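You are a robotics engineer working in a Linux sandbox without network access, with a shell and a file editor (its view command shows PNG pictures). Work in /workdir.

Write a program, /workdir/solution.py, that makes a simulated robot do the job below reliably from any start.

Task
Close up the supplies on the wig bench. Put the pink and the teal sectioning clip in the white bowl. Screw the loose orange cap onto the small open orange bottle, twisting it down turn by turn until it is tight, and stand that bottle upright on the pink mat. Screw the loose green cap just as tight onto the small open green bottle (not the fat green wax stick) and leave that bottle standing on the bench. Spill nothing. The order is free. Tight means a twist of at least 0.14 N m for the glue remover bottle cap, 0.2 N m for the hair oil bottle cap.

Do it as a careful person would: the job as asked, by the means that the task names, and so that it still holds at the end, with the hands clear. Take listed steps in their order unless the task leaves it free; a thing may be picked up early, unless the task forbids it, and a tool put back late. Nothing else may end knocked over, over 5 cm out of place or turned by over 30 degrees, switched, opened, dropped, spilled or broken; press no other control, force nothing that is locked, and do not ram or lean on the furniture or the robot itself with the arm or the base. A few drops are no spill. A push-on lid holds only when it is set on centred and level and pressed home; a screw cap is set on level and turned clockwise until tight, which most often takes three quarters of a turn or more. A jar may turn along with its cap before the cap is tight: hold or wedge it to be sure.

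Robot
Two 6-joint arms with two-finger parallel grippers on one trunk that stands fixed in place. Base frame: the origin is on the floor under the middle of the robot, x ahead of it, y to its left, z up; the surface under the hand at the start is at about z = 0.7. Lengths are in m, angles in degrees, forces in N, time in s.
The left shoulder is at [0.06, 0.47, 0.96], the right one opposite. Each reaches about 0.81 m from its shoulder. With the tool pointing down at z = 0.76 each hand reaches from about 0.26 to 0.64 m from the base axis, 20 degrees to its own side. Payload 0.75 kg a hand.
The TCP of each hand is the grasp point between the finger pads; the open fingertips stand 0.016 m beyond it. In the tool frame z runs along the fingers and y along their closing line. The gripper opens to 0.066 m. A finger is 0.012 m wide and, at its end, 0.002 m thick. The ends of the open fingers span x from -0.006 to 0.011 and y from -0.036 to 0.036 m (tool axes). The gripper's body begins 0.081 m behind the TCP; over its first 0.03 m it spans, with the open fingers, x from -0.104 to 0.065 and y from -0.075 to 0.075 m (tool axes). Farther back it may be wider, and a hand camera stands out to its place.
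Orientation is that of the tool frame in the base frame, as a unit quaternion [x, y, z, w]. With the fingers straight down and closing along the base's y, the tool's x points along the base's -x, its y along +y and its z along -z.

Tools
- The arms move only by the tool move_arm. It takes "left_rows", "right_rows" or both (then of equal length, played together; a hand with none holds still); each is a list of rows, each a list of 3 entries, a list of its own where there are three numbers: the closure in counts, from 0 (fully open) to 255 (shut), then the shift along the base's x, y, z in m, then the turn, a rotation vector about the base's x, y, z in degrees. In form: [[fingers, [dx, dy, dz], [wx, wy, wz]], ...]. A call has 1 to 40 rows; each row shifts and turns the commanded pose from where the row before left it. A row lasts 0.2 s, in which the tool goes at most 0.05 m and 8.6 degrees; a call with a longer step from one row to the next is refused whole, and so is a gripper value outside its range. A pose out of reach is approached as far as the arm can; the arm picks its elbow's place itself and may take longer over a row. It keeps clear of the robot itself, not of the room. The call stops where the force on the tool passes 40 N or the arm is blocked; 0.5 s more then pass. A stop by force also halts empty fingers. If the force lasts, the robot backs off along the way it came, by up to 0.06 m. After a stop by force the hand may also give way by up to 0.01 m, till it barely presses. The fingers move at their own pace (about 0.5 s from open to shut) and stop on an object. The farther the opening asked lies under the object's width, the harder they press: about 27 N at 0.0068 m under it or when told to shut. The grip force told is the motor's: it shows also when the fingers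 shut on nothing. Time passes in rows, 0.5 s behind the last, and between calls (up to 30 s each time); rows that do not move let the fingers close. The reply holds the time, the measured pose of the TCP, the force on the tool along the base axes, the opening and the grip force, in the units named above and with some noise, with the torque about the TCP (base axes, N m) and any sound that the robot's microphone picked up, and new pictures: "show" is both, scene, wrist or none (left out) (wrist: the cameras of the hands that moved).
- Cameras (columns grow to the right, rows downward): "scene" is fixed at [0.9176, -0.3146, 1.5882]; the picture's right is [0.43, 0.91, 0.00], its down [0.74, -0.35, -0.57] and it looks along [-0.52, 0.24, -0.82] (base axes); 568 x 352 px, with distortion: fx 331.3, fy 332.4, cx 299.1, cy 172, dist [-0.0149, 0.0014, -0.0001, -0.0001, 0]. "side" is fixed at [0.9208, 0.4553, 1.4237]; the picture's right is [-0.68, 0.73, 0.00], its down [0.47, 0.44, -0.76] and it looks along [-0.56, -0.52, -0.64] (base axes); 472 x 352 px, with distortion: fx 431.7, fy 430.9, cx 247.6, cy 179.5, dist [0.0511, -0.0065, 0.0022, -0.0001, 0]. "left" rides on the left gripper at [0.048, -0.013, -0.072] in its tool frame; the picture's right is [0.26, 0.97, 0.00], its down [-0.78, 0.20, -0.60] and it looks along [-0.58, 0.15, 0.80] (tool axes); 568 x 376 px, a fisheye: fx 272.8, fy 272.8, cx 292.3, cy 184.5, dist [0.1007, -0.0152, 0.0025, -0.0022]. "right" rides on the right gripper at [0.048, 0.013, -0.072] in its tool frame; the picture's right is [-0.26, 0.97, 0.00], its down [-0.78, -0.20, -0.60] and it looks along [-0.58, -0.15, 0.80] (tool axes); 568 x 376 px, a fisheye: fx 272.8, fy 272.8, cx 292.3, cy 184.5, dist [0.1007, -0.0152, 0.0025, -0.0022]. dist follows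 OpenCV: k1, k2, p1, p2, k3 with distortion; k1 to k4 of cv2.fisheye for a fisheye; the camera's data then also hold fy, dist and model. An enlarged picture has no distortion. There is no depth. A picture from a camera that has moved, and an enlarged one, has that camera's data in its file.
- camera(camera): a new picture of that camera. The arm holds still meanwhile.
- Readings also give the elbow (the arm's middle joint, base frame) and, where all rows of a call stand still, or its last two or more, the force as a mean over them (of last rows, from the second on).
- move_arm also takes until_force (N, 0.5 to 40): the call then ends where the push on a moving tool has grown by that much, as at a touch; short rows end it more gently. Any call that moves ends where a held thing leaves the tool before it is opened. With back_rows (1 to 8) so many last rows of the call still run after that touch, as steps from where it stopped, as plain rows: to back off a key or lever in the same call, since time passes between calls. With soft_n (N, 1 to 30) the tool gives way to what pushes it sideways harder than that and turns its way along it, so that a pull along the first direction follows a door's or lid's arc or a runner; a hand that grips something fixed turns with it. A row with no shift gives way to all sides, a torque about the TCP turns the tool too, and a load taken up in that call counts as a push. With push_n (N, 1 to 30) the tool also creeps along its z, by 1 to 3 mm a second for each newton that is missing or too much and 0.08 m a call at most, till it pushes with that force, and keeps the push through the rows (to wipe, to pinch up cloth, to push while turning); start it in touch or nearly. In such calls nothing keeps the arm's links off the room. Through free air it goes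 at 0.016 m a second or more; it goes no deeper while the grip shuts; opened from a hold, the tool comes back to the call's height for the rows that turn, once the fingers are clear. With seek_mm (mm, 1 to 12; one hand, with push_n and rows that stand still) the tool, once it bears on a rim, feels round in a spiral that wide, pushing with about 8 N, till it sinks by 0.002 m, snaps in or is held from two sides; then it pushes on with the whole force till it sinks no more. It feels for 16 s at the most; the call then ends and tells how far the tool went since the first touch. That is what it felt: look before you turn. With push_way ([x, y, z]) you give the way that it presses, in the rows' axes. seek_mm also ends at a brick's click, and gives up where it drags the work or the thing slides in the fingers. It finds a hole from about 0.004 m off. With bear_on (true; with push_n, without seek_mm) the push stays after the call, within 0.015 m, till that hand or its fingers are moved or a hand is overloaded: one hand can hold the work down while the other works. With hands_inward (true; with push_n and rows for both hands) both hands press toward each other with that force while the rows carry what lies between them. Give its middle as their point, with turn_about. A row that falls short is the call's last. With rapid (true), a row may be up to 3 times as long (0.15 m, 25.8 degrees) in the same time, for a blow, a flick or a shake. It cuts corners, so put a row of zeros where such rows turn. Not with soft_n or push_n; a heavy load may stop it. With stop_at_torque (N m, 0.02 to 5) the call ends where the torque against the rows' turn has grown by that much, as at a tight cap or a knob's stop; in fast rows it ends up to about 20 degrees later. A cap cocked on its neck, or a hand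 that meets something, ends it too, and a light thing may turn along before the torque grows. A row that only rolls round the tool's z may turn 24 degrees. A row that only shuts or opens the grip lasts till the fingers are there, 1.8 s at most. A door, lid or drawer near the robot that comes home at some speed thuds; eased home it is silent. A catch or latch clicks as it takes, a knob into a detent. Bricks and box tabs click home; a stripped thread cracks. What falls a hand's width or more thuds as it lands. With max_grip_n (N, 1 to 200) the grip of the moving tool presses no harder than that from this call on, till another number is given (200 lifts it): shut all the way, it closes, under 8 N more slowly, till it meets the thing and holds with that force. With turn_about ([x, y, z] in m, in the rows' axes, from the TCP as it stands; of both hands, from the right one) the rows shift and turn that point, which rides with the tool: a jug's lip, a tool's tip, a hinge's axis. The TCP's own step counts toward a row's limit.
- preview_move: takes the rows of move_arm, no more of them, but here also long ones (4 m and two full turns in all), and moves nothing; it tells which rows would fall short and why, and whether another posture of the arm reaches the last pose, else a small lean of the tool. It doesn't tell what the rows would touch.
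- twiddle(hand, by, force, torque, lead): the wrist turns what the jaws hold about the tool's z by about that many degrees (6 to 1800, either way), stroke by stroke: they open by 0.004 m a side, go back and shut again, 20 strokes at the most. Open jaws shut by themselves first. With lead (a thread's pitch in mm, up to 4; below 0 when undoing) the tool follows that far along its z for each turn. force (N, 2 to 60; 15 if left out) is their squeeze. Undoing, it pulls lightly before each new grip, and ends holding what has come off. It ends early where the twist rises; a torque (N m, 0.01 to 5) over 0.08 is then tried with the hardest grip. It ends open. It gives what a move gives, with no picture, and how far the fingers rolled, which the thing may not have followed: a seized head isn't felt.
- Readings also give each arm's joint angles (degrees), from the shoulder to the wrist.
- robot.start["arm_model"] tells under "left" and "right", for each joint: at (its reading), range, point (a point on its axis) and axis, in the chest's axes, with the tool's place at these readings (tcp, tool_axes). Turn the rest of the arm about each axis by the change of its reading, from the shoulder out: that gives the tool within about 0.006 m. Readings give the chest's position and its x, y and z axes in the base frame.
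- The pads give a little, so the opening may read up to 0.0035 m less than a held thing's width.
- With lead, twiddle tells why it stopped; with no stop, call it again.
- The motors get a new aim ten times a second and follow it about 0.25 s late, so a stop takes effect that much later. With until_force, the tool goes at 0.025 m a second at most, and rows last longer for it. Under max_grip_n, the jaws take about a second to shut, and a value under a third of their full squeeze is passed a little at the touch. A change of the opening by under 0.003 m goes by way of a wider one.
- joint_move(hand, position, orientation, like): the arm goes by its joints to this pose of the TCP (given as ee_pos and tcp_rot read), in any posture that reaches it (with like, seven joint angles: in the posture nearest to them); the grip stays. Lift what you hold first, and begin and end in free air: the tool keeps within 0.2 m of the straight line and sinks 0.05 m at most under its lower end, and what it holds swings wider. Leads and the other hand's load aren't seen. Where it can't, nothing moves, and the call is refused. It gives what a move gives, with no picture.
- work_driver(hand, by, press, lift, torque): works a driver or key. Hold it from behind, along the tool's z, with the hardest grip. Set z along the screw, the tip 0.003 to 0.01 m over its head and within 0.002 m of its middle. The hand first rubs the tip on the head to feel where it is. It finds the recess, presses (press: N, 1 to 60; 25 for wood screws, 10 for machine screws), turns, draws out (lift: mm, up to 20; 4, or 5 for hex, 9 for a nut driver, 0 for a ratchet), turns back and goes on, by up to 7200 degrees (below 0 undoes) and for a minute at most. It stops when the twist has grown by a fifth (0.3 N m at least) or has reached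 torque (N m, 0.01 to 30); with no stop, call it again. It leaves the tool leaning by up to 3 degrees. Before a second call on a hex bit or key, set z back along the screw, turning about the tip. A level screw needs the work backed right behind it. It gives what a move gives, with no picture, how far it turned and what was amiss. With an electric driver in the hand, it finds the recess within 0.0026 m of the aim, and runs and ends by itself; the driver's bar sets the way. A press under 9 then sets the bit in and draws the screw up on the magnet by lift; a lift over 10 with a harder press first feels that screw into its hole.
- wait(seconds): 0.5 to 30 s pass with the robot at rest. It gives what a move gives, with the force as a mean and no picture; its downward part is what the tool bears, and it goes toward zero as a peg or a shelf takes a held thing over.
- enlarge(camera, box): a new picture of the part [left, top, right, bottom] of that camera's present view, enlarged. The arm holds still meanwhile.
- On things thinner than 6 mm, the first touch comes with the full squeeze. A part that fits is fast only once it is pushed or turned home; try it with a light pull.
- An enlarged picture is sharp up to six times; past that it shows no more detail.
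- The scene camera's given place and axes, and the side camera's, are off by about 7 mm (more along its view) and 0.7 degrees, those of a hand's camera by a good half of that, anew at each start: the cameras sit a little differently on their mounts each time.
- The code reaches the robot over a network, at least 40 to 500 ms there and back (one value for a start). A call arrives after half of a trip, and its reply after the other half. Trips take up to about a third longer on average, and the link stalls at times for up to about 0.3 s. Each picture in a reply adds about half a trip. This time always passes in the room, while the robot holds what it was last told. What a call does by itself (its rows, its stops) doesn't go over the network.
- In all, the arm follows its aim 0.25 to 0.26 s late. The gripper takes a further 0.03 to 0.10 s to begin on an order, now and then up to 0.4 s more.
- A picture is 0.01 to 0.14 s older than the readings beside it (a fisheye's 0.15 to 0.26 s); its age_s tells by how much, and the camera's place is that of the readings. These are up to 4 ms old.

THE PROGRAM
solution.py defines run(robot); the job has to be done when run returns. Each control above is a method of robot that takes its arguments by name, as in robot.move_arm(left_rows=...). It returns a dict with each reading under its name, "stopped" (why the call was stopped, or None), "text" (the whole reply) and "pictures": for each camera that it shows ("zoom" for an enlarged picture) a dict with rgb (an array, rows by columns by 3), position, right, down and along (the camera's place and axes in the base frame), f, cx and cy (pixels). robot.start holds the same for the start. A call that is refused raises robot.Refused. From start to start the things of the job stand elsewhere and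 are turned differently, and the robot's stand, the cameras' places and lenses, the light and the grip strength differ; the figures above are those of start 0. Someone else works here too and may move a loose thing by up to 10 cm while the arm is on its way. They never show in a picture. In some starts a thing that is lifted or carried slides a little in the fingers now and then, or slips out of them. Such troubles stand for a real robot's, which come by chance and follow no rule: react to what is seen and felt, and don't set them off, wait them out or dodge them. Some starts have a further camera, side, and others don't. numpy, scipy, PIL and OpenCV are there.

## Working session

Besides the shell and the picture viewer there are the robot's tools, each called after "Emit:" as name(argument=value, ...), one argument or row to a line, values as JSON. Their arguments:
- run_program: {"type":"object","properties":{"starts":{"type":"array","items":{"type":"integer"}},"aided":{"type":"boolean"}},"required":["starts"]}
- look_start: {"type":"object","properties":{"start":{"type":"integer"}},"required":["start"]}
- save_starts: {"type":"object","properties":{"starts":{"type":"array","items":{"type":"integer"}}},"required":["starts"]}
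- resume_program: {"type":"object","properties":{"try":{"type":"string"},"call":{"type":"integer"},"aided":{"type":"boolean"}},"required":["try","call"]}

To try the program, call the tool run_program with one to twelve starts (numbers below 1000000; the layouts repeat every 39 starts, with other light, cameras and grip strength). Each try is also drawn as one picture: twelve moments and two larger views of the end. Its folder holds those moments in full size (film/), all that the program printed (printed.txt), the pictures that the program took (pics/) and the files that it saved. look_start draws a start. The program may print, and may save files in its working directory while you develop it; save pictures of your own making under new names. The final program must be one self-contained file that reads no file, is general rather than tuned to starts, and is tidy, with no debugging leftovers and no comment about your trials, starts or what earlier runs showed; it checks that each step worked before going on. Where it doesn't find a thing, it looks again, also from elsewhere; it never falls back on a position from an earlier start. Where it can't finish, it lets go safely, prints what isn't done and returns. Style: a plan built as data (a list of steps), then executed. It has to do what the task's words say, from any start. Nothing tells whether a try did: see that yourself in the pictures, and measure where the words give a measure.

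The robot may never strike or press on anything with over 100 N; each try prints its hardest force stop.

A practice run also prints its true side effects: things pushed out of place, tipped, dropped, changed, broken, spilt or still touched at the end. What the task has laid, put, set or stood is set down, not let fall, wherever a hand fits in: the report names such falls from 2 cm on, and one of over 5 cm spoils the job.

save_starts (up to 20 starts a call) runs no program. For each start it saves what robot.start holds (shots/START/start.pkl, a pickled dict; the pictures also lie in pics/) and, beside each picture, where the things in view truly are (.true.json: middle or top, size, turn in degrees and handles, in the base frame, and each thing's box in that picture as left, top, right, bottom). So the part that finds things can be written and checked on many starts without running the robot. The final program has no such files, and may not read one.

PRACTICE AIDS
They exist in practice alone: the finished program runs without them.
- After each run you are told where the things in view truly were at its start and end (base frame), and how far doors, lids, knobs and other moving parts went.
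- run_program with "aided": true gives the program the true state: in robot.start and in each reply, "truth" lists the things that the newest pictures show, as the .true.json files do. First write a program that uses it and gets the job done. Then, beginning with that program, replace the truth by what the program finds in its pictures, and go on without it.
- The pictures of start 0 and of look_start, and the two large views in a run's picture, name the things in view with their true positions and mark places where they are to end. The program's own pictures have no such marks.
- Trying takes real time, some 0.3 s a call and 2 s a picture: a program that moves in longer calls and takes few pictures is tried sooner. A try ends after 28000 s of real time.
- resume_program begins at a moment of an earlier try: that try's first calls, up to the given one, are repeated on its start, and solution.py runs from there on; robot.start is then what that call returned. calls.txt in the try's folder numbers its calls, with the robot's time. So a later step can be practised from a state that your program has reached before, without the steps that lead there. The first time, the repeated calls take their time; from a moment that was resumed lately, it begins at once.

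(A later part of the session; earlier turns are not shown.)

Emit:
run_program(
  starts=[144,145,146,148,150,151,154,155,175,179],
)

```text
start 144: the program ran to its end; ended at 939 s after 716 calls; force stops 0; side effects: none; picture: runs/033_start144/film.png
truly, at the start (base frame, m): sectioning clip middle [0.287, 0.179, 0.705], turned -70.0 degrees; tint bowl middle [0.28, -0.049, 0.729], turned 172.0 degrees; sectioning clip middle [0.297, -0.274, 0.705], turned -107.0 degrees; glue remover bottle middle [0.486, 0.217, 0.746], turned -83.0 degrees; heat mat top [0.58, -0.17, 0.703], turned 82.0 degrees; hair oil bottle middle [0.405, 0.007, 0.746], turned -155.0 degrees; pink clip jaw middle [0.287, 0.179, 0.712], turned to -0.0 degrees (shut 0.0, open 28.0); glue remover bottle cap middle [0.54, 0.13, 0.708], turned -90.0 degrees; black clip jaw middle [0.468, 0.31, 0.712], turned to -0.0 degrees (shut 0.0, open 28.0); hair oil bottle cap middle [0.53, 0.05, 0.708], turned -90.0 degrees; sectioning clip middle [0.469, 0.31, 0.705], turned -1.0 degrees; wax stick cap middle [0.61, 0.28, 0.806], turned -78.0 degrees; teal clip jaw middle [0.298, -0.273, 0.712], turned to -0.0 degrees (shut 0.0, open 28.0); green hair wax stick middle [0.61, 0.28, 0.758], turned -78.0 degrees; hot comb cord middle [0.415, -0.307, 0.722]; green wax stick twist base middle [0.61, 0.28, 0.706], turned to -0.0 degrees (shut 0.0, open 540.0)
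truly, at the end (base frame, m): sectioning clip middle [0.279, -0.064, 0.734], turned 56.0 degrees; tint bowl middle [0.274, -0.053, 0.729], turned 169.0 degrees; sectioning clip middle [0.272, -0.044, 0.734], turned -120.0 degrees; glue remover bottle middle [0.573, -0.17, 0.749], turned -117.0 degrees; heat mat top [0.58, -0.17, 0.703], turned 82.0 degrees; hair oil bottle middle [0.472, 0.061, 0.746], turned -151.0 degrees; hot comb dial middle [0.45, -0.375, 0.732], turned to 0.0 degrees (shut 0.0, open 240.0); hot comb cord middle [0.415, -0.307, 0.721]; electric hot comb middle [0.457, -0.393, 0.716], turned -90.0 degrees; wax stick cap middle [0.61, 0.28, 0.806], turned -78.0 degrees; black clip jaw middle [0.468, 0.31, 0.712], turned to -0.0 degrees (shut 0.0, open 28.0); sectioning clip middle [0.469, 0.31, 0.705], turned -1.0 degrees; tint brush middle [0.433, 0.525, 0.703], turned -87.0 degrees; green hair wax stick middle [0.61, 0.28, 0.758], turned -78.0 degrees; glue remover bottle cap middle [0.573, -0.17, 0.791], turned -72.0 degrees; lace glue bottle cap middle [0.65, 0.45, 0.788], turned -95.0 degrees
truly, parts that move: pink clip jaw turns from 0 (shut) to 28 (open) degrees: -0 at the start, -0 to -0 on the way, -0 at the end; black clip jaw turns from 0 (shut) to 28 (open) degrees: -0 at the start, -0 to -0 on the way, -0 at the end; teal clip jaw turns from 0 (shut) to 28 (open) degrees: -0 at the start, -0 to -0 on the way, -0 at the end; green wax stick twist base turns from 0 (shut) to 540 (open) degrees: -0 at the start, -0 to -0 on the way, -0 at the end; hot comb dial turns from 0 (shut) to 240 (open) degrees: 0 at the start, 0 to 0 on the way, 0 at the end; dryer switch slides from 0 (shut) to 12 (open) mm: 0 at the start, 0 to 0 on the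 way, 0 at the end; tweezers arm turns from 0 (shut) to 6 (open) degrees: -0 at the start, -0 to -0 on the way, -0 at the end
Trying to screw the green cap tight: the green bottle has slid in the fingers.
Done: put the pink clip in the bowl.
Done: put the teal clip in the bowl.
Done: screw the orange cap tight.
Done: stand the orange bottle on the mat.
Done: screw the green cap tight.
Done: leave the green bottle standing near its place.
Twist measured on the orange cap: 0.23 N m.
Twist measured on the green cap: 0.28 N m.

start 145: the program ran to its end; ended at 676 s after 635 calls; force stops 0; side effects: none; picture: runs/033_start145/film.png
truly, at the start (base frame, m): sectioning clip middle [0.366, 0.154, 0.705], turned 133.0 degrees; tint bowl middle [0.245, -0.063, 0.729], turned 90.0 degrees; sectioning clip middle [0.334, -0.326, 0.705], turned -130.0 degrees; glue remover bottle middle [0.523, 0.139, 0.746], turned -69.0 degrees; heat mat top [0.63, -0.17, 0.703], turned 82.0 degrees; hair oil bottle middle [0.45, 0.013, 0.746], turned 20.0 degrees; pink clip jaw middle [0.366, 0.154, 0.712], turned to -0.0 degrees (shut 0.0, open 28.0); black clip jaw middle [0.519, 0.309, 0.712], turned to -0.0 degrees (shut 0.0, open 28.0); sectioning clip middle [0.519, 0.309, 0.705], turned -1.0 degrees; wax stick cap middle [0.66, 0.28, 0.806], turned -78.0 degrees; glue remover bottle cap middle [0.59, 0.13, 0.708], turned -90.0 degrees; hair oil bottle cap middle [0.58, 0.05, 0.708], turned -90.0 degrees; green hair wax stick middle [0.66, 0.28, 0.758], turned -78.0 degrees; teal clip jaw middle [0.334, -0.326, 0.712], turned to -0.0 degrees (shut 0.0, open 28.0); green wax stick twist base middle [0.66, 0.28, 0.706], turned to -0.0 degrees (shut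 0.0, open 540.0); hot comb cord middle [0.462, -0.315, 0.721]
truly, at the end (base frame, m): sectioning clip middle [0.244, -0.07, 0.733], turned 40.0 degrees; tint bowl middle [0.245, -0.06, 0.729], turned 90.0 degrees; sectioning clip middle [0.244, -0.049, 0.734], turned -135.0 degrees; glue remover bottle middle [0.634, -0.178, 0.749], turned -102.0 degrees; heat mat top [0.63, -0.17, 0.703], turned 82.0 degrees; hair oil bottle middle [0.456, 0.062, 0.746], turned 16.0 degrees; hot comb dial middle [0.501, -0.375, 0.732], turned to 0.0 degrees (shut 0.0, open 240.0); hot comb cord middle [0.462, -0.315, 0.721]; electric hot comb middle [0.507, -0.393, 0.716], turned -90.0 degrees; black clip jaw middle [0.519, 0.309, 0.712], turned to -0.0 degrees (shut 0.0, open 28.0); sectioning clip middle [0.519, 0.309, 0.705], turned -1.0 degrees; wax stick cap middle [0.66, 0.28, 0.806], turned -78.0 degrees; tint brush middle [0.483, 0.525, 0.703], turned -87.0 degrees; hair oil bottle cap middle [0.456, 0.062, 0.789], turned 22.0 degrees; green hair wax stick middle [0.66, 0.28, 0.758], turned -78.0 degrees; glue remover bottle cap middle [0.634, -0.178, 0.791], turned -63.0 degrees
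truly, parts that move: pink clip jaw turns from 0 (shut) to 28 (open) degrees: -0 at the start, -0 to -0 on the way, -0 at the end; black clip jaw turns from 0 (shut) to 28 (open) degrees: -0 at the start, -0 to -0 on the way, -0 at the end; teal clip jaw turns from 0 (shut) to 28 (open) degrees: -0 at the start, -0 to -0 on the way, -0 at the end; green wax stick twist base turns from 0 (shut) to 540 (open) degrees: -0 at the start, -0 to -0 on the way, -0 at the end; hot comb dial turns from 0 (shut) to 240 (open) degrees: 0 at the start, 0 to 0 on the way, 0 at the end; dryer switch slides from 0 (shut) to 12 (open) mm: 0 at the start, 0 to 0 on the way, 0 at the end; tweezers arm turns from 0 (shut) to 6 (open) degrees: -0 at the start, -0 to -0 on the way, -0 at the end
Done: put the pink clip in the bowl.
Done: put the teal clip in the bowl.
Done: screw the orange cap tight.
Done: stand the orange bottle on the mat.
Done: screw the green cap tight.
Done: leave the green bottle standing near its place.
Twist measured on the orange cap: 0.24 N m.
Twist measured on the green cap: 0.36 N m.

start 146: the program ran to its end; ended at 748 s after 596 calls; force stops 0; side effects: none; picture: runs/033_start146/film.png
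truly, at the start (base frame, m): sectioning clip middle [0.461, 0.047, 0.705], turned -94.0 degrees; tint bowl middle [0.252, 0.075, 0.729], turned -98.0 degrees; sectioning clip middle [0.302, -0.087, 0.705], turned -113.0 degrees; glue remover bottle middle [0.503, 0.227, 0.746], turned 62.0 degrees; heat mat top [0.63, -0.12, 0.703], turned 82.0 degrees; hair oil bottle middle [0.522, 0.029, 0.746], turned -38.0 degrees; teal clip jaw middle [0.302, -0.086, 0.712], turned to -0.0 degrees (shut 0.0, open 28.0); pink clip jaw middle [0.461, 0.048, 0.712], turned to -0.0 degrees (shut 0.0, open 28.0); wax stick cap middle [0.66, 0.33, 0.806], turned -78.0 degrees; black clip jaw middle [0.518, 0.36, 0.712], turned to -0.0 degrees (shut 0.0, open 28.0); glue remover bottle cap middle [0.59, 0.18, 0.708], turned -90.0 degrees; sectioning clip middle [0.519, 0.36, 0.705], turned -1.0 degrees; hair oil bottle cap middle [0.58, 0.1, 0.708], turned -90.0 degrees; hot comb cord middle [0.486, -0.22, 0.717]; green hair wax stick middle [0.66, 0.33, 0.758], turned -78.0 degrees
truly, at the end (base frame, m): sectioning clip middle [0.256, 0.088, 0.734], turned -57.0 degrees; tint bowl middle [0.251, 0.076, 0.729], turned -99.0 degrees; sectioning clip middle [0.251, 0.065, 0.733], turned 138.0 degrees; glue remover bottle middle [0.613, -0.088, 0.749], turned 41.0 degrees; heat mat top [0.63, -0.12, 0.703], turned 82.0 degrees; hair oil bottle middle [0.466, 0.067, 0.746], turned -50.0 degrees; hot comb dial middle [0.504, -0.325, 0.732], turned to 0.0 degrees (shut 0.0, open 240.0); electric hot comb middle [0.51, -0.343, 0.716], turned -89.0 degrees; black clip jaw middle [0.518, 0.36, 0.712], turned to -0.0 degrees (shut 0.0, open 28.0); sectioning clip middle [0.519,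 0.36, 0.705], turned -1.0 degrees; hot comb cord middle [0.486, -0.22, 0.716]; wax stick cap middle [0.66, 0.33, 0.806], turned -78.0 degrees; tint brush middle [0.483, 0.575, 0.703], turned -87.0 degrees; hair oil bottle cap middle [0.466, 0.067, 0.789], turned -25.0 degrees; green hair wax stick middle [0.66, 0.33, 0.758], turned -78.0 degrees; hot comb plug middle [0.55, -0.6, 0.742], turned -90.0 degrees
truly, parts that move: teal clip jaw turns from 0 (shut) to 28 (open) degrees: -0 at the start, -0 to -0 on the way, -0 at the end; pink clip jaw turns from 0 (shut) to 28 (open) degrees: -0 at the start, -0 to -0 on the way, -0 at the end; black clip jaw turns from 0 (shut) to 28 (open) degrees: -0 at the start, -0 to -0 on the way, -0 at the end; hot comb dial turns from 0 (shut) to 240 (open) degrees: 0 at the start, 0 to 0 on the way, 0 at the end; dryer switch slides from 0 (shut) to 12 (open) mm: 0 at the start, 0 to 0 on the way, 0 at the end; green wax stick twist base turns from 0 (shut) to 540 (open) degrees: -0 at the start, -0 to -0 on the way, -0 at the end; tweezers arm turns from 0 (shut) to 6 (open) degrees: -0 at the start, -0 to -0 on the way, -0 at the end
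Done: put the pink clip in the bowl.
Done: put the teal clip in the bowl.
Done: screw the orange cap tight.
Done: stand the orange bottle on the mat.
Done: screw the green cap tight.
Done: leave the green bottle standing near its place.
Twist measured on the orange cap: 0.23 N m.
Twist measured on the green cap: 0.29 N m.

start 148: the program ran to its end; ended at 987 s after 648 calls; force stops 0; side effects: none; picture: runs/033_start148/film.png
truly, at the start (base frame, m): sectioning clip middle [0.406, 0.261, 0.705], turned 86.0 degrees; tint bowl middle [0.368, -0.038, 0.729], turned 179.0 degrees; sectioning clip middle [0.264, -0.232, 0.705], turned 156.0 degrees; glue remover bottle middle [0.453, 0.081, 0.746], turned -74.0 degrees; heat mat top [0.63, -0.17, 0.703], turned 82.0 degrees; hair oil bottle middle [0.519, 0.015, 0.746], turned -47.0 degrees; pink clip jaw middle [0.406, 0.26, 0.712], turned to -0.0 degrees (shut 0.0, open 28.0); hot comb cord middle [0.456, -0.289, 0.716]; teal clip jaw middle [0.265, -0.232, 0.712], turned to -0.0 degrees (shut 0.0, open 28.0); black clip jaw middle [0.519, 0.309, 0.712], turned to -0.0 degrees (shut 0.0, open 28.0); sectioning clip middle [0.519, 0.309, 0.705], turned -1.0 degrees; glue remover bottle cap middle [0.59, 0.13, 0.708], turned -90.0 degrees; wax stick cap middle [0.66, 0.28, 0.806], turned -78.0 degrees; hair oil bottle cap middle [0.58, 0.05, 0.708], turned -90.0 degrees; hot comb dial middle [0.501, -0.375, 0.732], turned to 0.0 degrees (shut 0.0, open 240.0); electric hot comb middle [0.507, -0.394, 0.716], turned -90.0 degrees
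truly, at the end (base frame, m): sectioning clip middle [0.372, -0.022, 0.733], turned -160.0 degrees; tint bowl middle [0.368, -0.03, 0.729], turned -176.0 degrees; sectioning clip middle [0.38, -0.04, 0.735], turned -165.0 degrees; glue remover bottle middle [0.601, -0.244, 0.749], turned 121.0 degrees; heat mat top [0.63, -0.17, 0.703], turned 82.0 degrees; hair oil bottle middle [0.495, 0.038, 0.746], turned 38.0 degrees; hot comb dial middle [0.501, -0.375, 0.732], turned to 0.0 degrees (shut 0.0, open 240.0); hot comb cord middle [0.456, -0.289, 0.716]; electric hot comb middle [0.507, -0.394, 0.716], turned -90.0 degrees; black clip jaw middle [0.519, 0.309, 0.712], turned to -0.0 degrees (shut 0.0, open 28.0); sectioning clip middle [0.519, 0.309, 0.705], turned -1.0 degrees; glue remover bottle cap middle [0.601, -0.244, 0.791], turned -139.0 degrees; tint brush middle [0.483, 0.525, 0.703], turned -87.0 degrees; wax stick cap middle [0.66, 0.28, 0.806], turned -78.0 degrees; green hair wax stick middle [0.66, 0.28, 0.758], turned -78.0 degrees; hair oil bottle cap middle [0.495, 0.038, 0.789], turned -76.0 degrees
truly, parts that move: pink clip jaw turns from 0 (shut) to 28 (open) degrees: -0 at the start, -0 to -0 on the way, -0 at the end; teal clip jaw turns from 0 (shut) to 28 (open) degrees: -0 at the start, -0 to -0 on the way, -0 at the end; black clip jaw turns from 0 (shut) to 28 (open) degrees: -0 at the start, -0 to -0 on the way, -0 at the end; hot comb dial turns from 0 (shut) to 240 (open) degrees: 0 at the start, 0 to 0 on the way, 0 at the end; green wax stick twist base turns from 0 (shut) to 540 (open) degrees: -0 at the start, -0 to -0 on the way, -0 at the end; dryer switch slides from 0 (shut) to 12 (open) mm: 0 at the start, 0 to 0 on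 the way, 0 at the end; tweezers arm turns from 0 (shut) to 6 (open) degrees: -0 at the start, -0 to -0 on the way, -0 at the end
Done: put the pink clip in the bowl.
Done: put the teal clip in the bowl.
Done: screw the orange cap tight.
Done: stand the orange bottle on the mat.
Done: screw the green cap tight.
Done: leave the green bottle standing near its place.
Twist measured on the orange cap: 0.24 N m.
Twist measured on the green cap: 0.28 N m.

start 150: the program ran to its end; ended at 721 s after 602 calls; force stops 0; side effects: none; picture: runs/033_start150/film.png
truly, at the start (base frame, m): sectioning clip middle [0.301, 0.148, 0.705], turned -45.0 degrees; tint bowl middle [0.29, -0.05, 0.729], turned 5.0 degrees; sectioning clip middle [0.249, -0.201, 0.705], turned -77.0 degrees; glue remover bottle middle [0.48, 0.184, 0.746], turned -147.0 degrees; heat mat top [0.63, -0.12, 0.703], turned 82.0 degrees; hair oil bottle middle [0.466, -0.009, 0.746], turned -54.0 degrees; pink clip jaw middle [0.301, 0.149, 0.712], turned to -0.0 degrees (shut 0.0, open 28.0); teal clip jaw middle [0.249, -0.201, 0.712], turned to -0.0 degrees (shut 0.0, open 28.0); hot comb cord middle [0.458, -0.245, 0.717]; black clip jaw middle [0.519, 0.359, 0.712], turned to -0.0 degrees (shut 0.0, open 28.0); sectioning clip middle [0.519, 0.359, 0.705], turned -1.0 degrees; glue remover bottle cap middle [0.59, 0.18, 0.708], turned -90.0 degrees; wax stick cap middle [0.66, 0.33, 0.806], turned -78.0 degrees; hair oil bottle cap middle [0.58, 0.1, 0.708], turned -90.0 degrees; hot comb dial middle [0.5, -0.325, 0.732], turned to 0.0 degrees (shut 0.0, open 240.0); green hair wax stick middle [0.66, 0.33, 0.758], turned -78.0 degrees
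truly, at the end (base frame, m): sectioning clip middle [0.28, -0.034, 0.735], turned 0.0 degrees; tint bowl middle [0.289, -0.05, 0.729], turned 6.0 degrees; sectioning clip middle [0.281, -0.06, 0.734], turned -3.0 degrees; glue remover bottle middle [0.634, -0.099, 0.749], turned -175.0 degrees; heat mat top [0.63, -0.12, 0.703], turned 82.0 degrees; hair oil bottle middle [0.462, 0.072, 0.746], turned -33.0 degrees; hot comb dial middle [0.5, -0.325, 0.732], turned to 0.0 degrees (shut 0.0, open 240.0); electric hot comb middle [0.507, -0.343, 0.716], turned -90.0 degrees; hot comb cord middle [0.457, -0.245, 0.717]; black clip jaw middle [0.519, 0.359, 0.712], turned to -0.0 degrees (shut 0.0, open 28.0); sectioning clip middle [0.519, 0.359, 0.705], turned -1.0 degrees; wax stick cap middle [0.66, 0.33, 0.806], turned -78.0 degrees; hair oil bottle cap middle [0.462, 0.072, 0.789], turned -21.0 degrees; tint brush middle [0.483, 0.575, 0.703], turned -87.0 degrees; green hair wax stick middle [0.66, 0.33, 0.758], turned -78.0 degrees; hot comb plug middle [0.55, -0.6, 0.742], turned -90.0 degrees
truly, parts that move: pink clip jaw turns from 0 (shut) to 28 (open) degrees: -0 at the start, -0 to -0 on the way, -0 at the end; teal clip jaw turns from 0 (shut) to 28 (open) degrees: -0 at the start, -0 to -0 on the way, -0 at the end; black clip jaw turns from 0 (shut) to 28 (open) degrees: -0 at the start, -0 to -0 on the way, -0 at the end; hot comb dial turns from 0 (shut) to 240 (open) degrees: 0 at the start, 0 to 0 on the way, 0 at the end; green wax stick twist base turns from 0 (shut) to 540 (open) degrees: -0 at the start, -0 to -0 on the way, -0 at the end; dryer switch slides from 0 (shut) to 12 (open) mm: 0 at the start, 0 to 0 on the way, 0 at the end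; tweezers arm turns from 0 (shut) to 6 (open) degrees: -0 at the start, -0 to -0 on the way, -0 at the end
Done: put the pink clip in the bowl.
Done: put the teal clip in the bowl.
Done: screw the orange cap tight.
Done: stand the orange bottle on the mat.
Done: screw the green cap tight.
Done: leave the green bottle standing near its place.
Twist measured on the orange cap: 0.23 N m.
Twist measured on the green cap: 0.31 N m.

start 151: the program ran to its end; ended at 771 s after 664 calls; force stops 0; side effects: none; picture: runs/033_start151/film.png
truly, at the start (base frame, m): sectioning clip middle [0.312, 0.276, 0.705], turned 26.0 degrees; tint bowl middle [0.312, 0.066, 0.729], turned -7.0 degrees; sectioning clip middle [0.276, -0.076, 0.705], turned -71.0 degrees; glue remover bottle middle [0.522, 0.169, 0.746], turned 6.0 degrees; heat mat top [0.63, -0.12, 0.703], turned 82.0 degrees; hair oil bottle middle [0.453, 0.033, 0.746], turned 170.0 degrees; teal clip jaw middle [0.276, -0.075, 0.712], turned to -0.0 degrees (shut 0.0, open 28.0); pink clip jaw middle [0.312, 0.276, 0.712], turned to -0.0 degrees (shut 0.0, open 28.0); hot comb cord middle [0.483, -0.223, 0.716]; black clip jaw middle [0.518, 0.36, 0.712], turned to -0.0 degrees (shut 0.0, open 28.0); wax stick cap middle [0.66, 0.33, 0.806], turned -78.0 degrees; sectioning clip middle [0.519, 0.36, 0.705], turned -1.0 degrees; hot comb dial middle [0.503, -0.325, 0.732], turned to 0.0 degrees (shut 0.0, open 240.0); hair oil bottle cap middle [0.58, 0.1, 0.708], turned -90.0 degrees; silicone heat mat middle [0.63, -0.12, 0.701], turned 82.0 degrees; glue remover bottle cap middle [0.59, 0.18, 0.708], turned -90.0 degrees
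truly, at the end (base frame, m): sectioning clip middle [0.335, 0.067, 0.734], turned -106.0 degrees; tint bowl middle [0.324, 0.063, 0.729], turned -10.0 degrees; sectioning clip middle [0.312, 0.077, 0.735], turned -106.0 degrees; glue remover bottle middle [0.613, -0.176, 0.749], turned -76.0 degrees; heat mat top [0.63, -0.12, 0.703], turned 82.0 degrees; hair oil bottle middle [0.327, -0.047, 0.746], turned 131.0 degrees; hot comb dial middle [0.503, -0.325, 0.732], turned to 0.0 degrees (shut 0.0, open 240.0); electric hot comb middle [0.509, -0.343, 0.716], turned -89.0 degrees; black clip jaw middle [0.518, 0.36, 0.712], turned to -0.0 degrees (shut 0.0, open 28.0); hot comb cord middle [0.483, -0.223, 0.716]; sectioning clip middle [0.519, 0.36, 0.705], turned -1.0 degrees; wax stick cap middle [0.66, 0.33, 0.806], turned -78.0 degrees; glue remover bottle cap middle [0.613, -0.176, 0.791], turned -108.0 degrees; hair oil bottle cap middle [0.327, -0.047, 0.789], turned -1.0 degrees; tint brush middle [0.483, 0.575, 0.703], turned -87.0 degrees; green hair wax stick middle [0.66, 0.33, 0.758], turned -78.0 degrees
truly, parts that move: teal clip jaw turns from 0 (shut) to 28 (open) degrees: -0 at the start, -0 to -0 on the way, -0 at the end; pink clip jaw turns from 0 (shut) to 28 (open) degrees: -0 at the start, -0 to -0 on the way, -0 at the end; black clip jaw turns from 0 (shut) to 28 (open) degrees: -0 at the start, -0 to -0 on the way, -0 at the end; hot comb dial turns from 0 (shut) to 240 (open) degrees: 0 at the start, 0 to 0 on the way, 0 at the end; green wax stick twist base turns from 0 (shut) to 540 (open) degrees: -0 at the start, -0 to -0 on the way, -0 at the end; dryer switch slides from 0 (shut) to 12 (open) mm: 0 at the start, 0 to 0 on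 the way, 0 at the end; tweezers arm turns from 0 (shut) to 6 (open) degrees: -0 at the start, -0 to -0 on the way, -0 at the end
Trying to put the pink clip in the bowl: the pink clip does not show where it should be.
Done: put the pink clip in the bowl.
Done: put the teal clip in the bowl.
Done: screw the orange cap tight.
Done: stand the orange bottle on the mat.
Done: screw the green cap tight.
Done: leave the green bottle standing near its place.
Twist measured on the orange cap: 0.21 N m.
Twist measured on the green cap: 0.30 N m.

start 154: the program ran to its end; ended at 754 s after 588 calls; force stops 0; side effects: none; picture: runs/033_start154/film.png
truly, at the start (base frame, m): sectioning clip middle [0.408, 0.167, 0.705], turned -98.0 degrees; tint bowl middle [0.28, 0.106, 0.729], turned 81.0 degrees; sectioning clip middle [0.289, -0.121, 0.705], turned -140.0 degrees; glue remover bottle middle [0.533, 0.246, 0.746], turned 167.0 degrees; heat mat top [0.63, -0.12, 0.703], turned 82.0 degrees; hair oil bottle middle [0.526, 0.037, 0.746], turned 105.0 degrees; wax stick cap middle [0.66, 0.33, 0.806], turned -78.0 degrees; black clip jaw middle [0.518, 0.36, 0.712], turned to -0.0 degrees (shut 0.0, open 28.0); sectioning clip middle [0.519, 0.36, 0.705], turned -1.0 degrees; pink clip jaw middle [0.408, 0.168, 0.712], turned to -0.0 degrees (shut 0.0, open 28.0); green hair wax stick middle [0.66, 0.33, 0.758], turned -78.0 degrees; teal clip jaw middle [0.289, -0.121, 0.712], turned to -0.0 degrees (shut 0.0, open 28.0); glue remover bottle cap middle [0.59, 0.18, 0.708], turned -90.0 degrees; green wax stick twist base middle [0.66, 0.33, 0.706], turned to -0.0 degrees (shut 0.0, open 540.0); tint brush middle [0.483, 0.575, 0.703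], turned -87.0 degrees; hair oil bottle cap middle [0.58, 0.1, 0.708], turned -90.0 degrees
truly, at the end (base frame, m): sectioning clip middle [0.292, 0.12, 0.733], turned -65.0 degrees; tint bowl middle [0.287, 0.11, 0.729], turned 79.0 degrees; sectioning clip middle [0.271, 0.114, 0.734], turned -70.0 degrees; glue remover bottle middle [0.618, -0.123, 0.749], turned 141.0 degrees; heat mat top [0.63, -0.12, 0.703], turned 82.0 degrees; hair oil bottle middle [0.456, 0.071, 0.746], turned 101.0 degrees; hot comb dial middle [0.5, -0.325, 0.732], turned to 0.0 degrees (shut 0.0, open 240.0); electric hot comb middle [0.507, -0.343, 0.716], turned -90.0 degrees; hot comb cord middle [0.458, -0.245, 0.717]; black clip jaw middle [0.518, 0.36, 0.712], turned to -0.0 degrees (shut 0.0, open 28.0); sectioning clip middle [0.519, 0.36, 0.705], turned -1.0 degrees; wax stick cap middle [0.66, 0.33, 0.806], turned -78.0 degrees; pink clip jaw middle [0.292, 0.118, 0.739], turned to -0.0 degrees (shut 0.0, open 28.0); tint brush middle [0.483, 0.575, 0.703], turned -87.0 degrees; hair oil bottle cap middle [0.456, 0.071, 0.789], turned -43.0 degrees; teal clip jaw middle [0.272, 0.112, 0.74], turned to -0.0 degrees (shut 0.0, open 28.0)
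truly, parts that move: black clip jaw turns from 0 (shut) to 28 (open) degrees: -0 at the start, -0 to -0 on the way, -0 at the end; pink clip jaw turns from 0 (shut) to 28 (open) degrees: -0 at the start, -0 to -0 on the way, -0 at the end; teal clip jaw turns from 0 (shut) to 28 (open) degrees: -0 at the start, -0 to -0 on the way, -0 at the end; green wax stick twist base turns from 0 (shut) to 540 (open) degrees: -0 at the start, -0 to -0 on the way, -0 at the end; hot comb dial turns from 0 (shut) to 240 (open) degrees: 0 at the start, 0 to 0 on the way, 0 at the end; dryer switch slides from 0 (shut) to 12 (open) mm: 0 at the start, 0 to 0 on the way, 0 at the end; tweezers arm turns from 0 (shut) to 6 (open) degrees: -0 at the start, -0 to -0 on the way, -0 at the end
Done: put the pink clip in the bowl.
Done: put the teal clip in the bowl.
Done: screw the orange cap tight.
Done: stand the orange bottle on the mat.
Done: screw the green cap tight.
Done: leave the green bottle standing near its place.
Twist measured on the orange cap: 0.26 N m.
Twist measured on the green cap: 0.28 N m.

start 155: the program ran to its end; ended at 908 s after 653 calls; force stops 0; side effects: none; picture: runs/033_start155/film.png
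truly, at the start (base frame, m): sectioning clip middle [0.363, 0.13, 0.705], turned 164.0 degrees; tint bowl middle [0.277, 0.014, 0.729], turned 87.0 degrees; sectioning clip middle [0.358, -0.092, 0.705], turned -177.0 degrees; glue remover bottle middle [0.537, 0.164, 0.746], turned -113.0 degrees; heat mat top [0.63, -0.12, 0.703], turned 82.0 degrees; hair oil bottle middle [0.456, 0.032, 0.746], turned 74.0 degrees; teal clip jaw middle [0.359, -0.092, 0.712], turned to -0.0 degrees (shut 0.0, open 28.0); pink clip jaw middle [0.363, 0.13, 0.712], turned to -0.0 degrees (shut 0.0, open 28.0); black clip jaw middle [0.519, 0.359, 0.712], turned to -0.0 degrees (shut 0.0, open 28.0); wax stick cap middle [0.66, 0.33, 0.806], turned -78.0 degrees; sectioning clip middle [0.519, 0.359, 0.705], turned -1.0 degrees; hot comb cord middle [0.443, -0.277, 0.728]; glue remover bottle cap middle [0.59, 0.18, 0.708], turned -90.0 degrees; hair oil bottle cap middle [0.58, 0.1, 0.708], turned -90.0 degrees
truly, at the end (base frame, m): sectioning clip middle [0.293, 0.008, 0.734], turned 122.0 degrees; tint bowl middle [0.281, 0.009, 0.729], turned 92.0 degrees; sectioning clip middle [0.272, 0.009, 0.733], turned -48.0 degrees; glue remover bottle middle [0.629, -0.121, 0.749], turned -131.0 degrees; heat mat top [0.63, -0.12, 0.703], turned 82.0 degrees; hair oil bottle middle [0.459, 0.064, 0.746], turned 78.0 degrees; hot comb cord middle [0.451, -0.274, 0.727]; hot comb dial middle [0.503, -0.325, 0.732], turned to 0.0 degrees (shut 0.0, open 240.0); electric hot comb middle [0.509, -0.344, 0.716], turned -90.0 degrees; black clip jaw middle [0.519, 0.359, 0.712], turned to -0.0 degrees (shut 0.0, open 28.0); sectioning clip middle [0.519, 0.359, 0.705], turned -1.0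 degrees; wax stick cap middle [0.66, 0.33, 0.806], turned -78.0 degrees; tint brush middle [0.483, 0.575, 0.703], turned -87.0 degrees; green hair wax stick middle [0.66, 0.33, 0.758], turned -78.0 degrees; hair oil bottle cap middle [0.459, 0.064, 0.789], turned 15.0 degrees; glue remover bottle cap middle [0.629, -0.121, 0.791], turned -63.0 degrees
truly, parts that move: teal clip jaw turns from 0 (shut) to 28 (open) degrees: -0 at the start, -0 to -0 on the way, -0 at the end; pink clip jaw turns from 0 (shut) to 28 (open) degrees: -0 at the start, -0 to -0 on the way, -0 at the end; black clip jaw turns from 0 (shut) to 28 (open) degrees: -0 at the start, -0 to -0 on the way, -0 at the end; hot comb dial turns from 0 (shut) to 240 (open) degrees: 0 at the start, 0 to 0 on the way, 0 at the end; green wax stick twist base turns from 0 (shut) to 540 (open) degrees: -0 at the start, -0 to -0 on the way, -0 at the end; dryer switch slides from 0 (shut) to 12 (open) mm: 0 at the start, 0 to 0 on the way, 0 at the end; tweezers arm turns from 0 (shut) to 6 (open) degrees: -0 at the start, -0 to -0 on the way, -0 at the end
Done: put the pink clip in the bowl.
Done: put the teal clip in the bowl.
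Done: screw the orange cap tight.
Done: stand the orange bottle on the mat.
Done: screw the green cap tight.
Done: leave the green bottle standing near its place.
Twist measured on the orange cap: 0.22 N m.
Twist measured on the green cap: 0.31 N m.

start 175: the program ran to its end; ended at 774 s after 709 calls; force stops 0; side effects: none; picture: runs/033_start175/film.png
truly, at the start (base frame, m): sectioning clip middle [0.449, 0.137, 0.705], turned -93.0 degrees; tint bowl middle [0.312, 0.049, 0.729], turned -19.0 degrees; sectioning clip middle [0.287, -0.183, 0.705], turned 119.0 degrees; glue remover bottle middle [0.503, 0.189, 0.746], turned 17.0 degrees; heat mat top [0.63, -0.12, 0.703], turned 82.0 degrees; hair oil bottle middle [0.46, 0.048, 0.746], turned -173.0 degrees; teal clip jaw middle [0.287, -0.184, 0.712], turned to -0.0 degrees (shut 0.0, open 28.0); pink clip jaw middle [0.449, 0.138, 0.712], turned to -0.0 degrees (shut 0.0, open 28.0); hot comb cord middle [0.438, -0.251, 0.716]; black clip jaw middle [0.518, 0.36, 0.712], turned to -0.0 degrees (shut 0.0, open 28.0); sectioning clip middle [0.519, 0.36, 0.705], turned -1.0 degrees; wax stick cap middle [0.66, 0.33, 0.806], turned -78.0 degrees; glue remover bottle cap middle [0.59, 0.18, 0.708], turned -90.0 degrees; hot comb dial middle [0.5, -0.325, 0.732], turned to 0.0 degrees (shut 0.0, open 240.0); hair oil bottle cap middle [0.58, 0.1, 0.708], turned -90.0 degrees; electric hot comb middle [0.507, -0.343, 0.716], turned -90.0 degrees
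truly, at the end (base frame, m): sectioning clip middle [0.343, 0.061, 0.738], turned -96.0 degrees; tint bowl middle [0.316, 0.048, 0.729], turned -17.0 degrees; sectioning clip middle [0.318, 0.04, 0.733], turned 150.0 degrees; glue remover bottle middle [0.608, -0.211, 0.749], turned -81.0 degrees; heat mat top [0.631, -0.12, 0.703], turned 82.0 degrees; hair oil bottle middle [0.454, 0.053, 0.746], turned -173.0 degrees; hot comb dial middle [0.5, -0.325, 0.732], turned to 0.0 degrees (shut 0.0, open 240.0); electric hot comb middle [0.507, -0.343, 0.716], turned -90.0 degrees; hot comb cord middle [0.438, -0.251, 0.716]; black clip jaw middle [0.518, 0.36, 0.712], turned to -0.0 degrees (shut 0.0, open 28.0); wax stick cap middle [0.66, 0.33, 0.806], turned -78.0 degrees; sectioning clip middle [0.519, 0.36, 0.705], turned -1.0 degrees; glue remover bottle cap middle [0.608, -0.211, 0.791], turned -81.0 degrees; green hair wax stick middle [0.66, 0.33, 0.758], turned -78.0 degrees; tint brush middle [0.483, 0.575, 0.703], turned -87.0 degrees; hair oil bottle cap middle [0.454, 0.053, 0.789], turned 40.0 degrees
truly, parts that move: teal clip jaw turns from 0 (shut) to 28 (open) degrees: -0 at the start, -0 to -0 on the way, -0 at the end; pink clip jaw turns from 0 (shut) to 28 (open) degrees: -0 at the start, -0 to 0.2 on the way, -0 at the end; black clip jaw turns from 0 (shut) to 28 (open) degrees: -0 at the start, -0 to -0 on the way, -0 at the end; hot comb dial turns from 0 (shut) to 240 (open) degrees: 0 at the start, 0 to 0 on the way, 0 at the end; green wax stick twist base turns from 0 (shut) to 540 (open) degrees: -0 at the start, -0 to -0 on the way, -0 at the end; dryer switch slides from 0 (shut) to 12 (open) mm: 0 at the start, 0 to 0 on the way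, 0 at the end; tweezers arm turns from 0 (shut) to 6 (open) degrees: -0 at the start, -0 to -0 on the way, -0 at the end
Trying to screw the orange cap tight: joint_move was refused: it found no way there; nothing moved.
Done: put the pink clip in the bowl.
Done: put the teal clip in the bowl.
Done: screw the orange cap tight.
Done: stand the orange bottle on the mat.
Done: screw the green cap tight.
Done: leave the green bottle standing near its place.
Twist measured on the orange cap: 0.22 N m.
Twist measured on the green cap: 0.32 N m.

start 179: the program ran to its end; ended at 745 s after 595 calls; force stops 0; side effects: none; picture: runs/033_start179/film.png
truly, at the start (base frame, m): sectioning clip middle [0.408, 0.151, 0.705], turned 169.0 degrees; tint bowl middle [0.254, -0.025, 0.729], turned -31.0 degrees; sectioning clip middle [0.264, -0.292, 0.705], turned -69.0 degrees; glue remover bottle middle [0.541, 0.127, 0.746], turned -138.0 degrees; heat mat top [0.63, -0.17, 0.703], turned 82.0 degrees; hair oil bottle middle [0.47, 0.001, 0.746], turned -139.0 degrees; pink clip jaw middle [0.408, 0.151, 0.712], turned to -0.0 degrees (shut 0.0, open 28.0); black clip jaw middle [0.519, 0.309, 0.712], turned to -0.0 degrees (shut 0.0, open 28.0); wax stick cap middle [0.66, 0.28, 0.806], turned -78.0 degrees; sectioning clip middle [0.519, 0.309, 0.705], turned -1.0 degrees; hot comb cord middle [0.484, -0.273, 0.716]; green hair wax stick middle [0.66, 0.28, 0.758], turned -78.0 degrees; glue remover bottle cap middle [0.59, 0.13, 0.708], turned -90.0 degrees; teal clip jaw middle [0.264, -0.292, 0.712], turned to -0.0 degrees (shut 0.0, open 28.0); hair oil bottle cap middle [0.58, 0.05, 0.708], turned -90.0 degrees; hot comb dial middle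 [0.503, -0.375, 0.732], turned to 0.0 degrees (shut 0.0, open 240.0)
truly, at the end (base frame, m): sectioning clip middle [0.262, -0.036, 0.734], turned 71.0 degrees; tint bowl middle [0.254, -0.025, 0.729], turned -31.0 degrees; sectioning clip middle [0.258, -0.009, 0.735], turned -152.0 degrees; glue remover bottle middle [0.609, -0.179, 0.749], turned -176.0 degrees; heat mat top [0.63, -0.17, 0.703], turned 82.0 degrees; hair oil bottle middle [0.442, 0.031, 0.746], turned -147.0 degrees; hot comb dial middle [0.503, -0.375, 0.732], turned to 0.0 degrees (shut 0.0, open 240.0); electric hot comb middle [0.509, -0.393, 0.716], turned -89.0 degrees; hot comb cord middle [0.484, -0.273, 0.716]; black clip jaw middle [0.519, 0.309, 0.712], turned to -0.0 degrees (shut 0.0, open 28.0); sectioning clip middle [0.519, 0.309, 0.705], turned -1.0 degrees; tint brush middle [0.483, 0.525, 0.703], turned -87.0 degrees; wax stick cap middle [0.66, 0.28, 0.806], turned -78.0 degrees; glue remover bottle cap middle [0.609, -0.179, 0.791], turned -65.0 degrees; green hair wax stick middle [0.66, 0.28, 0.758], turned -78.0 degrees; hair oil bottle cap middle [0.442, 0.031, 0.789], turned 12.0 degrees
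truly, parts that move: pink clip jaw turns from 0 (shut) to 28 (open) degrees: -0 at the start, -0 to -0 on the way, -0 at the end; black clip jaw turns from 0 (shut) to 28 (open) degrees: -0 at the start, -0 to -0 on the way, -0 at the end; teal clip jaw turns from 0 (shut) to 28 (open) degrees: -0 at the start, -0 to -0 on the way, -0 at the end; hot comb dial turns from 0 (shut) to 240 (open) degrees: 0 at the start, 0 to 0 on the way, 0 at the end; green wax stick twist base turns from 0 (shut) to 540 (open) degrees: -0 at the start, -0 to -0 on the way, -0 at the end; dryer switch slides from 0 (shut) to 12 (open) mm: 0 at the start, 0 to 0 on the way, 0 at the end; tweezers arm turns from 0 (shut) to 6 (open) degrees: -0 at the start, -0 to -0 on the way, -0 at the end
Done: put the pink clip in the bowl.
Done: put the teal clip in the bowl.
Done: screw the orange cap tight.
Done: stand the orange bottle on the mat.
Done: screw the green cap tight.
Done: leave the green bottle standing near its place.
Twist measured on the orange cap: 0.24 N m.
Twist measured on the green cap: 0.30 N m.
```

```bash
cd /workdir; for r in runs/033_*; do echo $r $(grep -c uncreep $r/trace.txt) $(grep uncreep $r/trace.txt | awk '{print $4}' | tr '\n' ' ' | cut -c1-120) "| bowl" $(grep -B1 still_there $r/trace.txt | grep fit | sed -E 's/.*\) ([0-9.]+)\] .*/\1/' | tr '\n' ' '); done; grep -B12 -A4 "XX" runs/033_start175/trace.txt | cut -c1-200; grep -B6 -A1 "XX" runs/033_start151/trace.txt | cut -c1-200; grep -B8 -A1 "XX" runs/033_start144/trace.txt | cut -c1-200
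```

```text
runs/033_start144 6 0.6 0.6 0.7 1.4 0.8 1.0 | bowl 1 0.481
runs/033_start145 4 0.7 0.9 1.0 1.4 | bowl 0.686 0.973
runs/033_start146 3 1.0 0.8 1.4 | bowl 1 0.816
runs/033_start148 5 1.3 0.7 1.8 1.6 0.9 | bowl 0.856 1
runs/033_start150 5 0.5 0.7 1.1 1.0 1.0 | bowl 0.929 0.942
runs/033_start151 5 1.1 0.9 0.7 0.7 1.7 | bowl 1 1
runs/033_start154 3 1.1 1.0 0.6 | bowl 1 1
runs/033_start155 5 1.4 0.6 1.5 1.6 1.2 | bowl 0.535 0.967
runs/033_start175 4 1.0 0.7 1.8 0.7 | bowl 1 0
runs/033_start179 2 1.0 0.6 | bowl 0.911 0.701
361    twists [7, 4, 4, 3, 13, 15, 24, 33] w 0.0222 []
363    grip 0.044 -> None left w0.0442 f0.0 
367    fit (0.2618 -0.0518 0.7038 y95 t0) [6] -> [(0.2623 -0.0521 0.7046 y95 t0) 0.925] right orange bottle  
367    fit (0.2619 -0.0518 0.7856 y95 t0) [6] -> [(0.2615 -0.0518 0.7844 y95 t1) 0.854] right orange cap  
367    cap_over right orange cap -> (0.0000 0.0004 0.0798 y-0 t1)  
368   grip 0.0642 -> None left w0.0643 f0.0 
369   grip 0.066 -> None left w0.0643 f0.1 
369   route left (0.3701 0.3571 1.0200 y-20 l-10) -> [(0.2600 -0.0501 0.8607 y61 l-1) (0.3150 0.1535 0.9404 y14 l-5) (0.3701 0.3571 1.0200 y-20 l-10) (0.3701 0.3571 1.0200 y-20 l-10)]  
372   > let_stand right
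374    grip 0.06 -> None right w0.06 f0.1 
375   grip 0.066 -> None right w0.066 f0.0 
378   grip 0.066 -> None right w0.066 f0.0 
378   XX screw_on orange cap orange bottle 0.14 joint_move was refused: it found no way there; nothing moved
378  > start_over
378   grip 0.066 -> None left w0.0643 f0.1 
378   grip 0.066 -> None right w0.066 f0.0 
378   grip 0.066 -> None right w0.066 f0.0 
35    grip 0.066 -> None left w0.0661 f0.1 
38    view left -> _ 0.65 [-2.2  0.2 -1.  -0.1  0.1  0. ] > [-1.9 -0.  -0.8 -0.2  0.   0. ]  
39    fit (0.2953 0.2633 0.7000 y27 t0) [6] -> [(0.2952 0.2633 0.7021 y27 t0) 0.981] left pink clip  
40    grip 0.027 -> None left w0.0269 f0.0 
42    settle (0.2872 0.2593 0.7535 y27 l0) 0.003 -> None left e[ 1.6 -1.  -1. ] 0.1 
43    fit (0.2952 0.2633 0.7000 y27 t0) [6] -> [(0.2952 0.2633 0.7000 y27 t0) 0] left pink clip  
43    XX take left pink clip (-0.0090 0.0000 0.0185 y0 l0) the pink clip does not show where it should be
43  > start_over
467     fit (0.3662 0.1109 0.7000 y-49 t0) [6] -> [(0.3658 0.1101 0.6987 y-49 t1) 0.544] left green bottle  
468     grip 0 -> None left w0.0319 f32.3 
468    > put left [[0 (0.4362 0.1222 0.7000 y78 t0)]] None
468     > carry left [[0 (0.4362 0.1222 0.7000 y78 t0)]]
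468      route left (0.4385 0.1201 0.7715 y-43 l15) -> [(0.3677 0.1085 0.7673 y-50 l16) (0.4031 0.1143 0.7673 y-46 l15) (0.4385 0.1201 0.7715 y-43 l15) (0.4385 0.1201 0.7715 y-43 l15)]  
469      fit (0.3658 0.1101 0.7000 y-49 t0) [6] -> [(0.3674 0.1106 0.6952 y-49 t2) 0.703] left green bottle  
469      check_load left 0.004 -> None  
471      fit (0.3649 0.1123 0.7125 y-50 t0) [6] -> [(0.3663 0.1122 0.7005 y-50 t3) 0.725] left green bottle  
471      XX check_load left 0.004 the green bottle has slid in the fingers
471  > start_over
```

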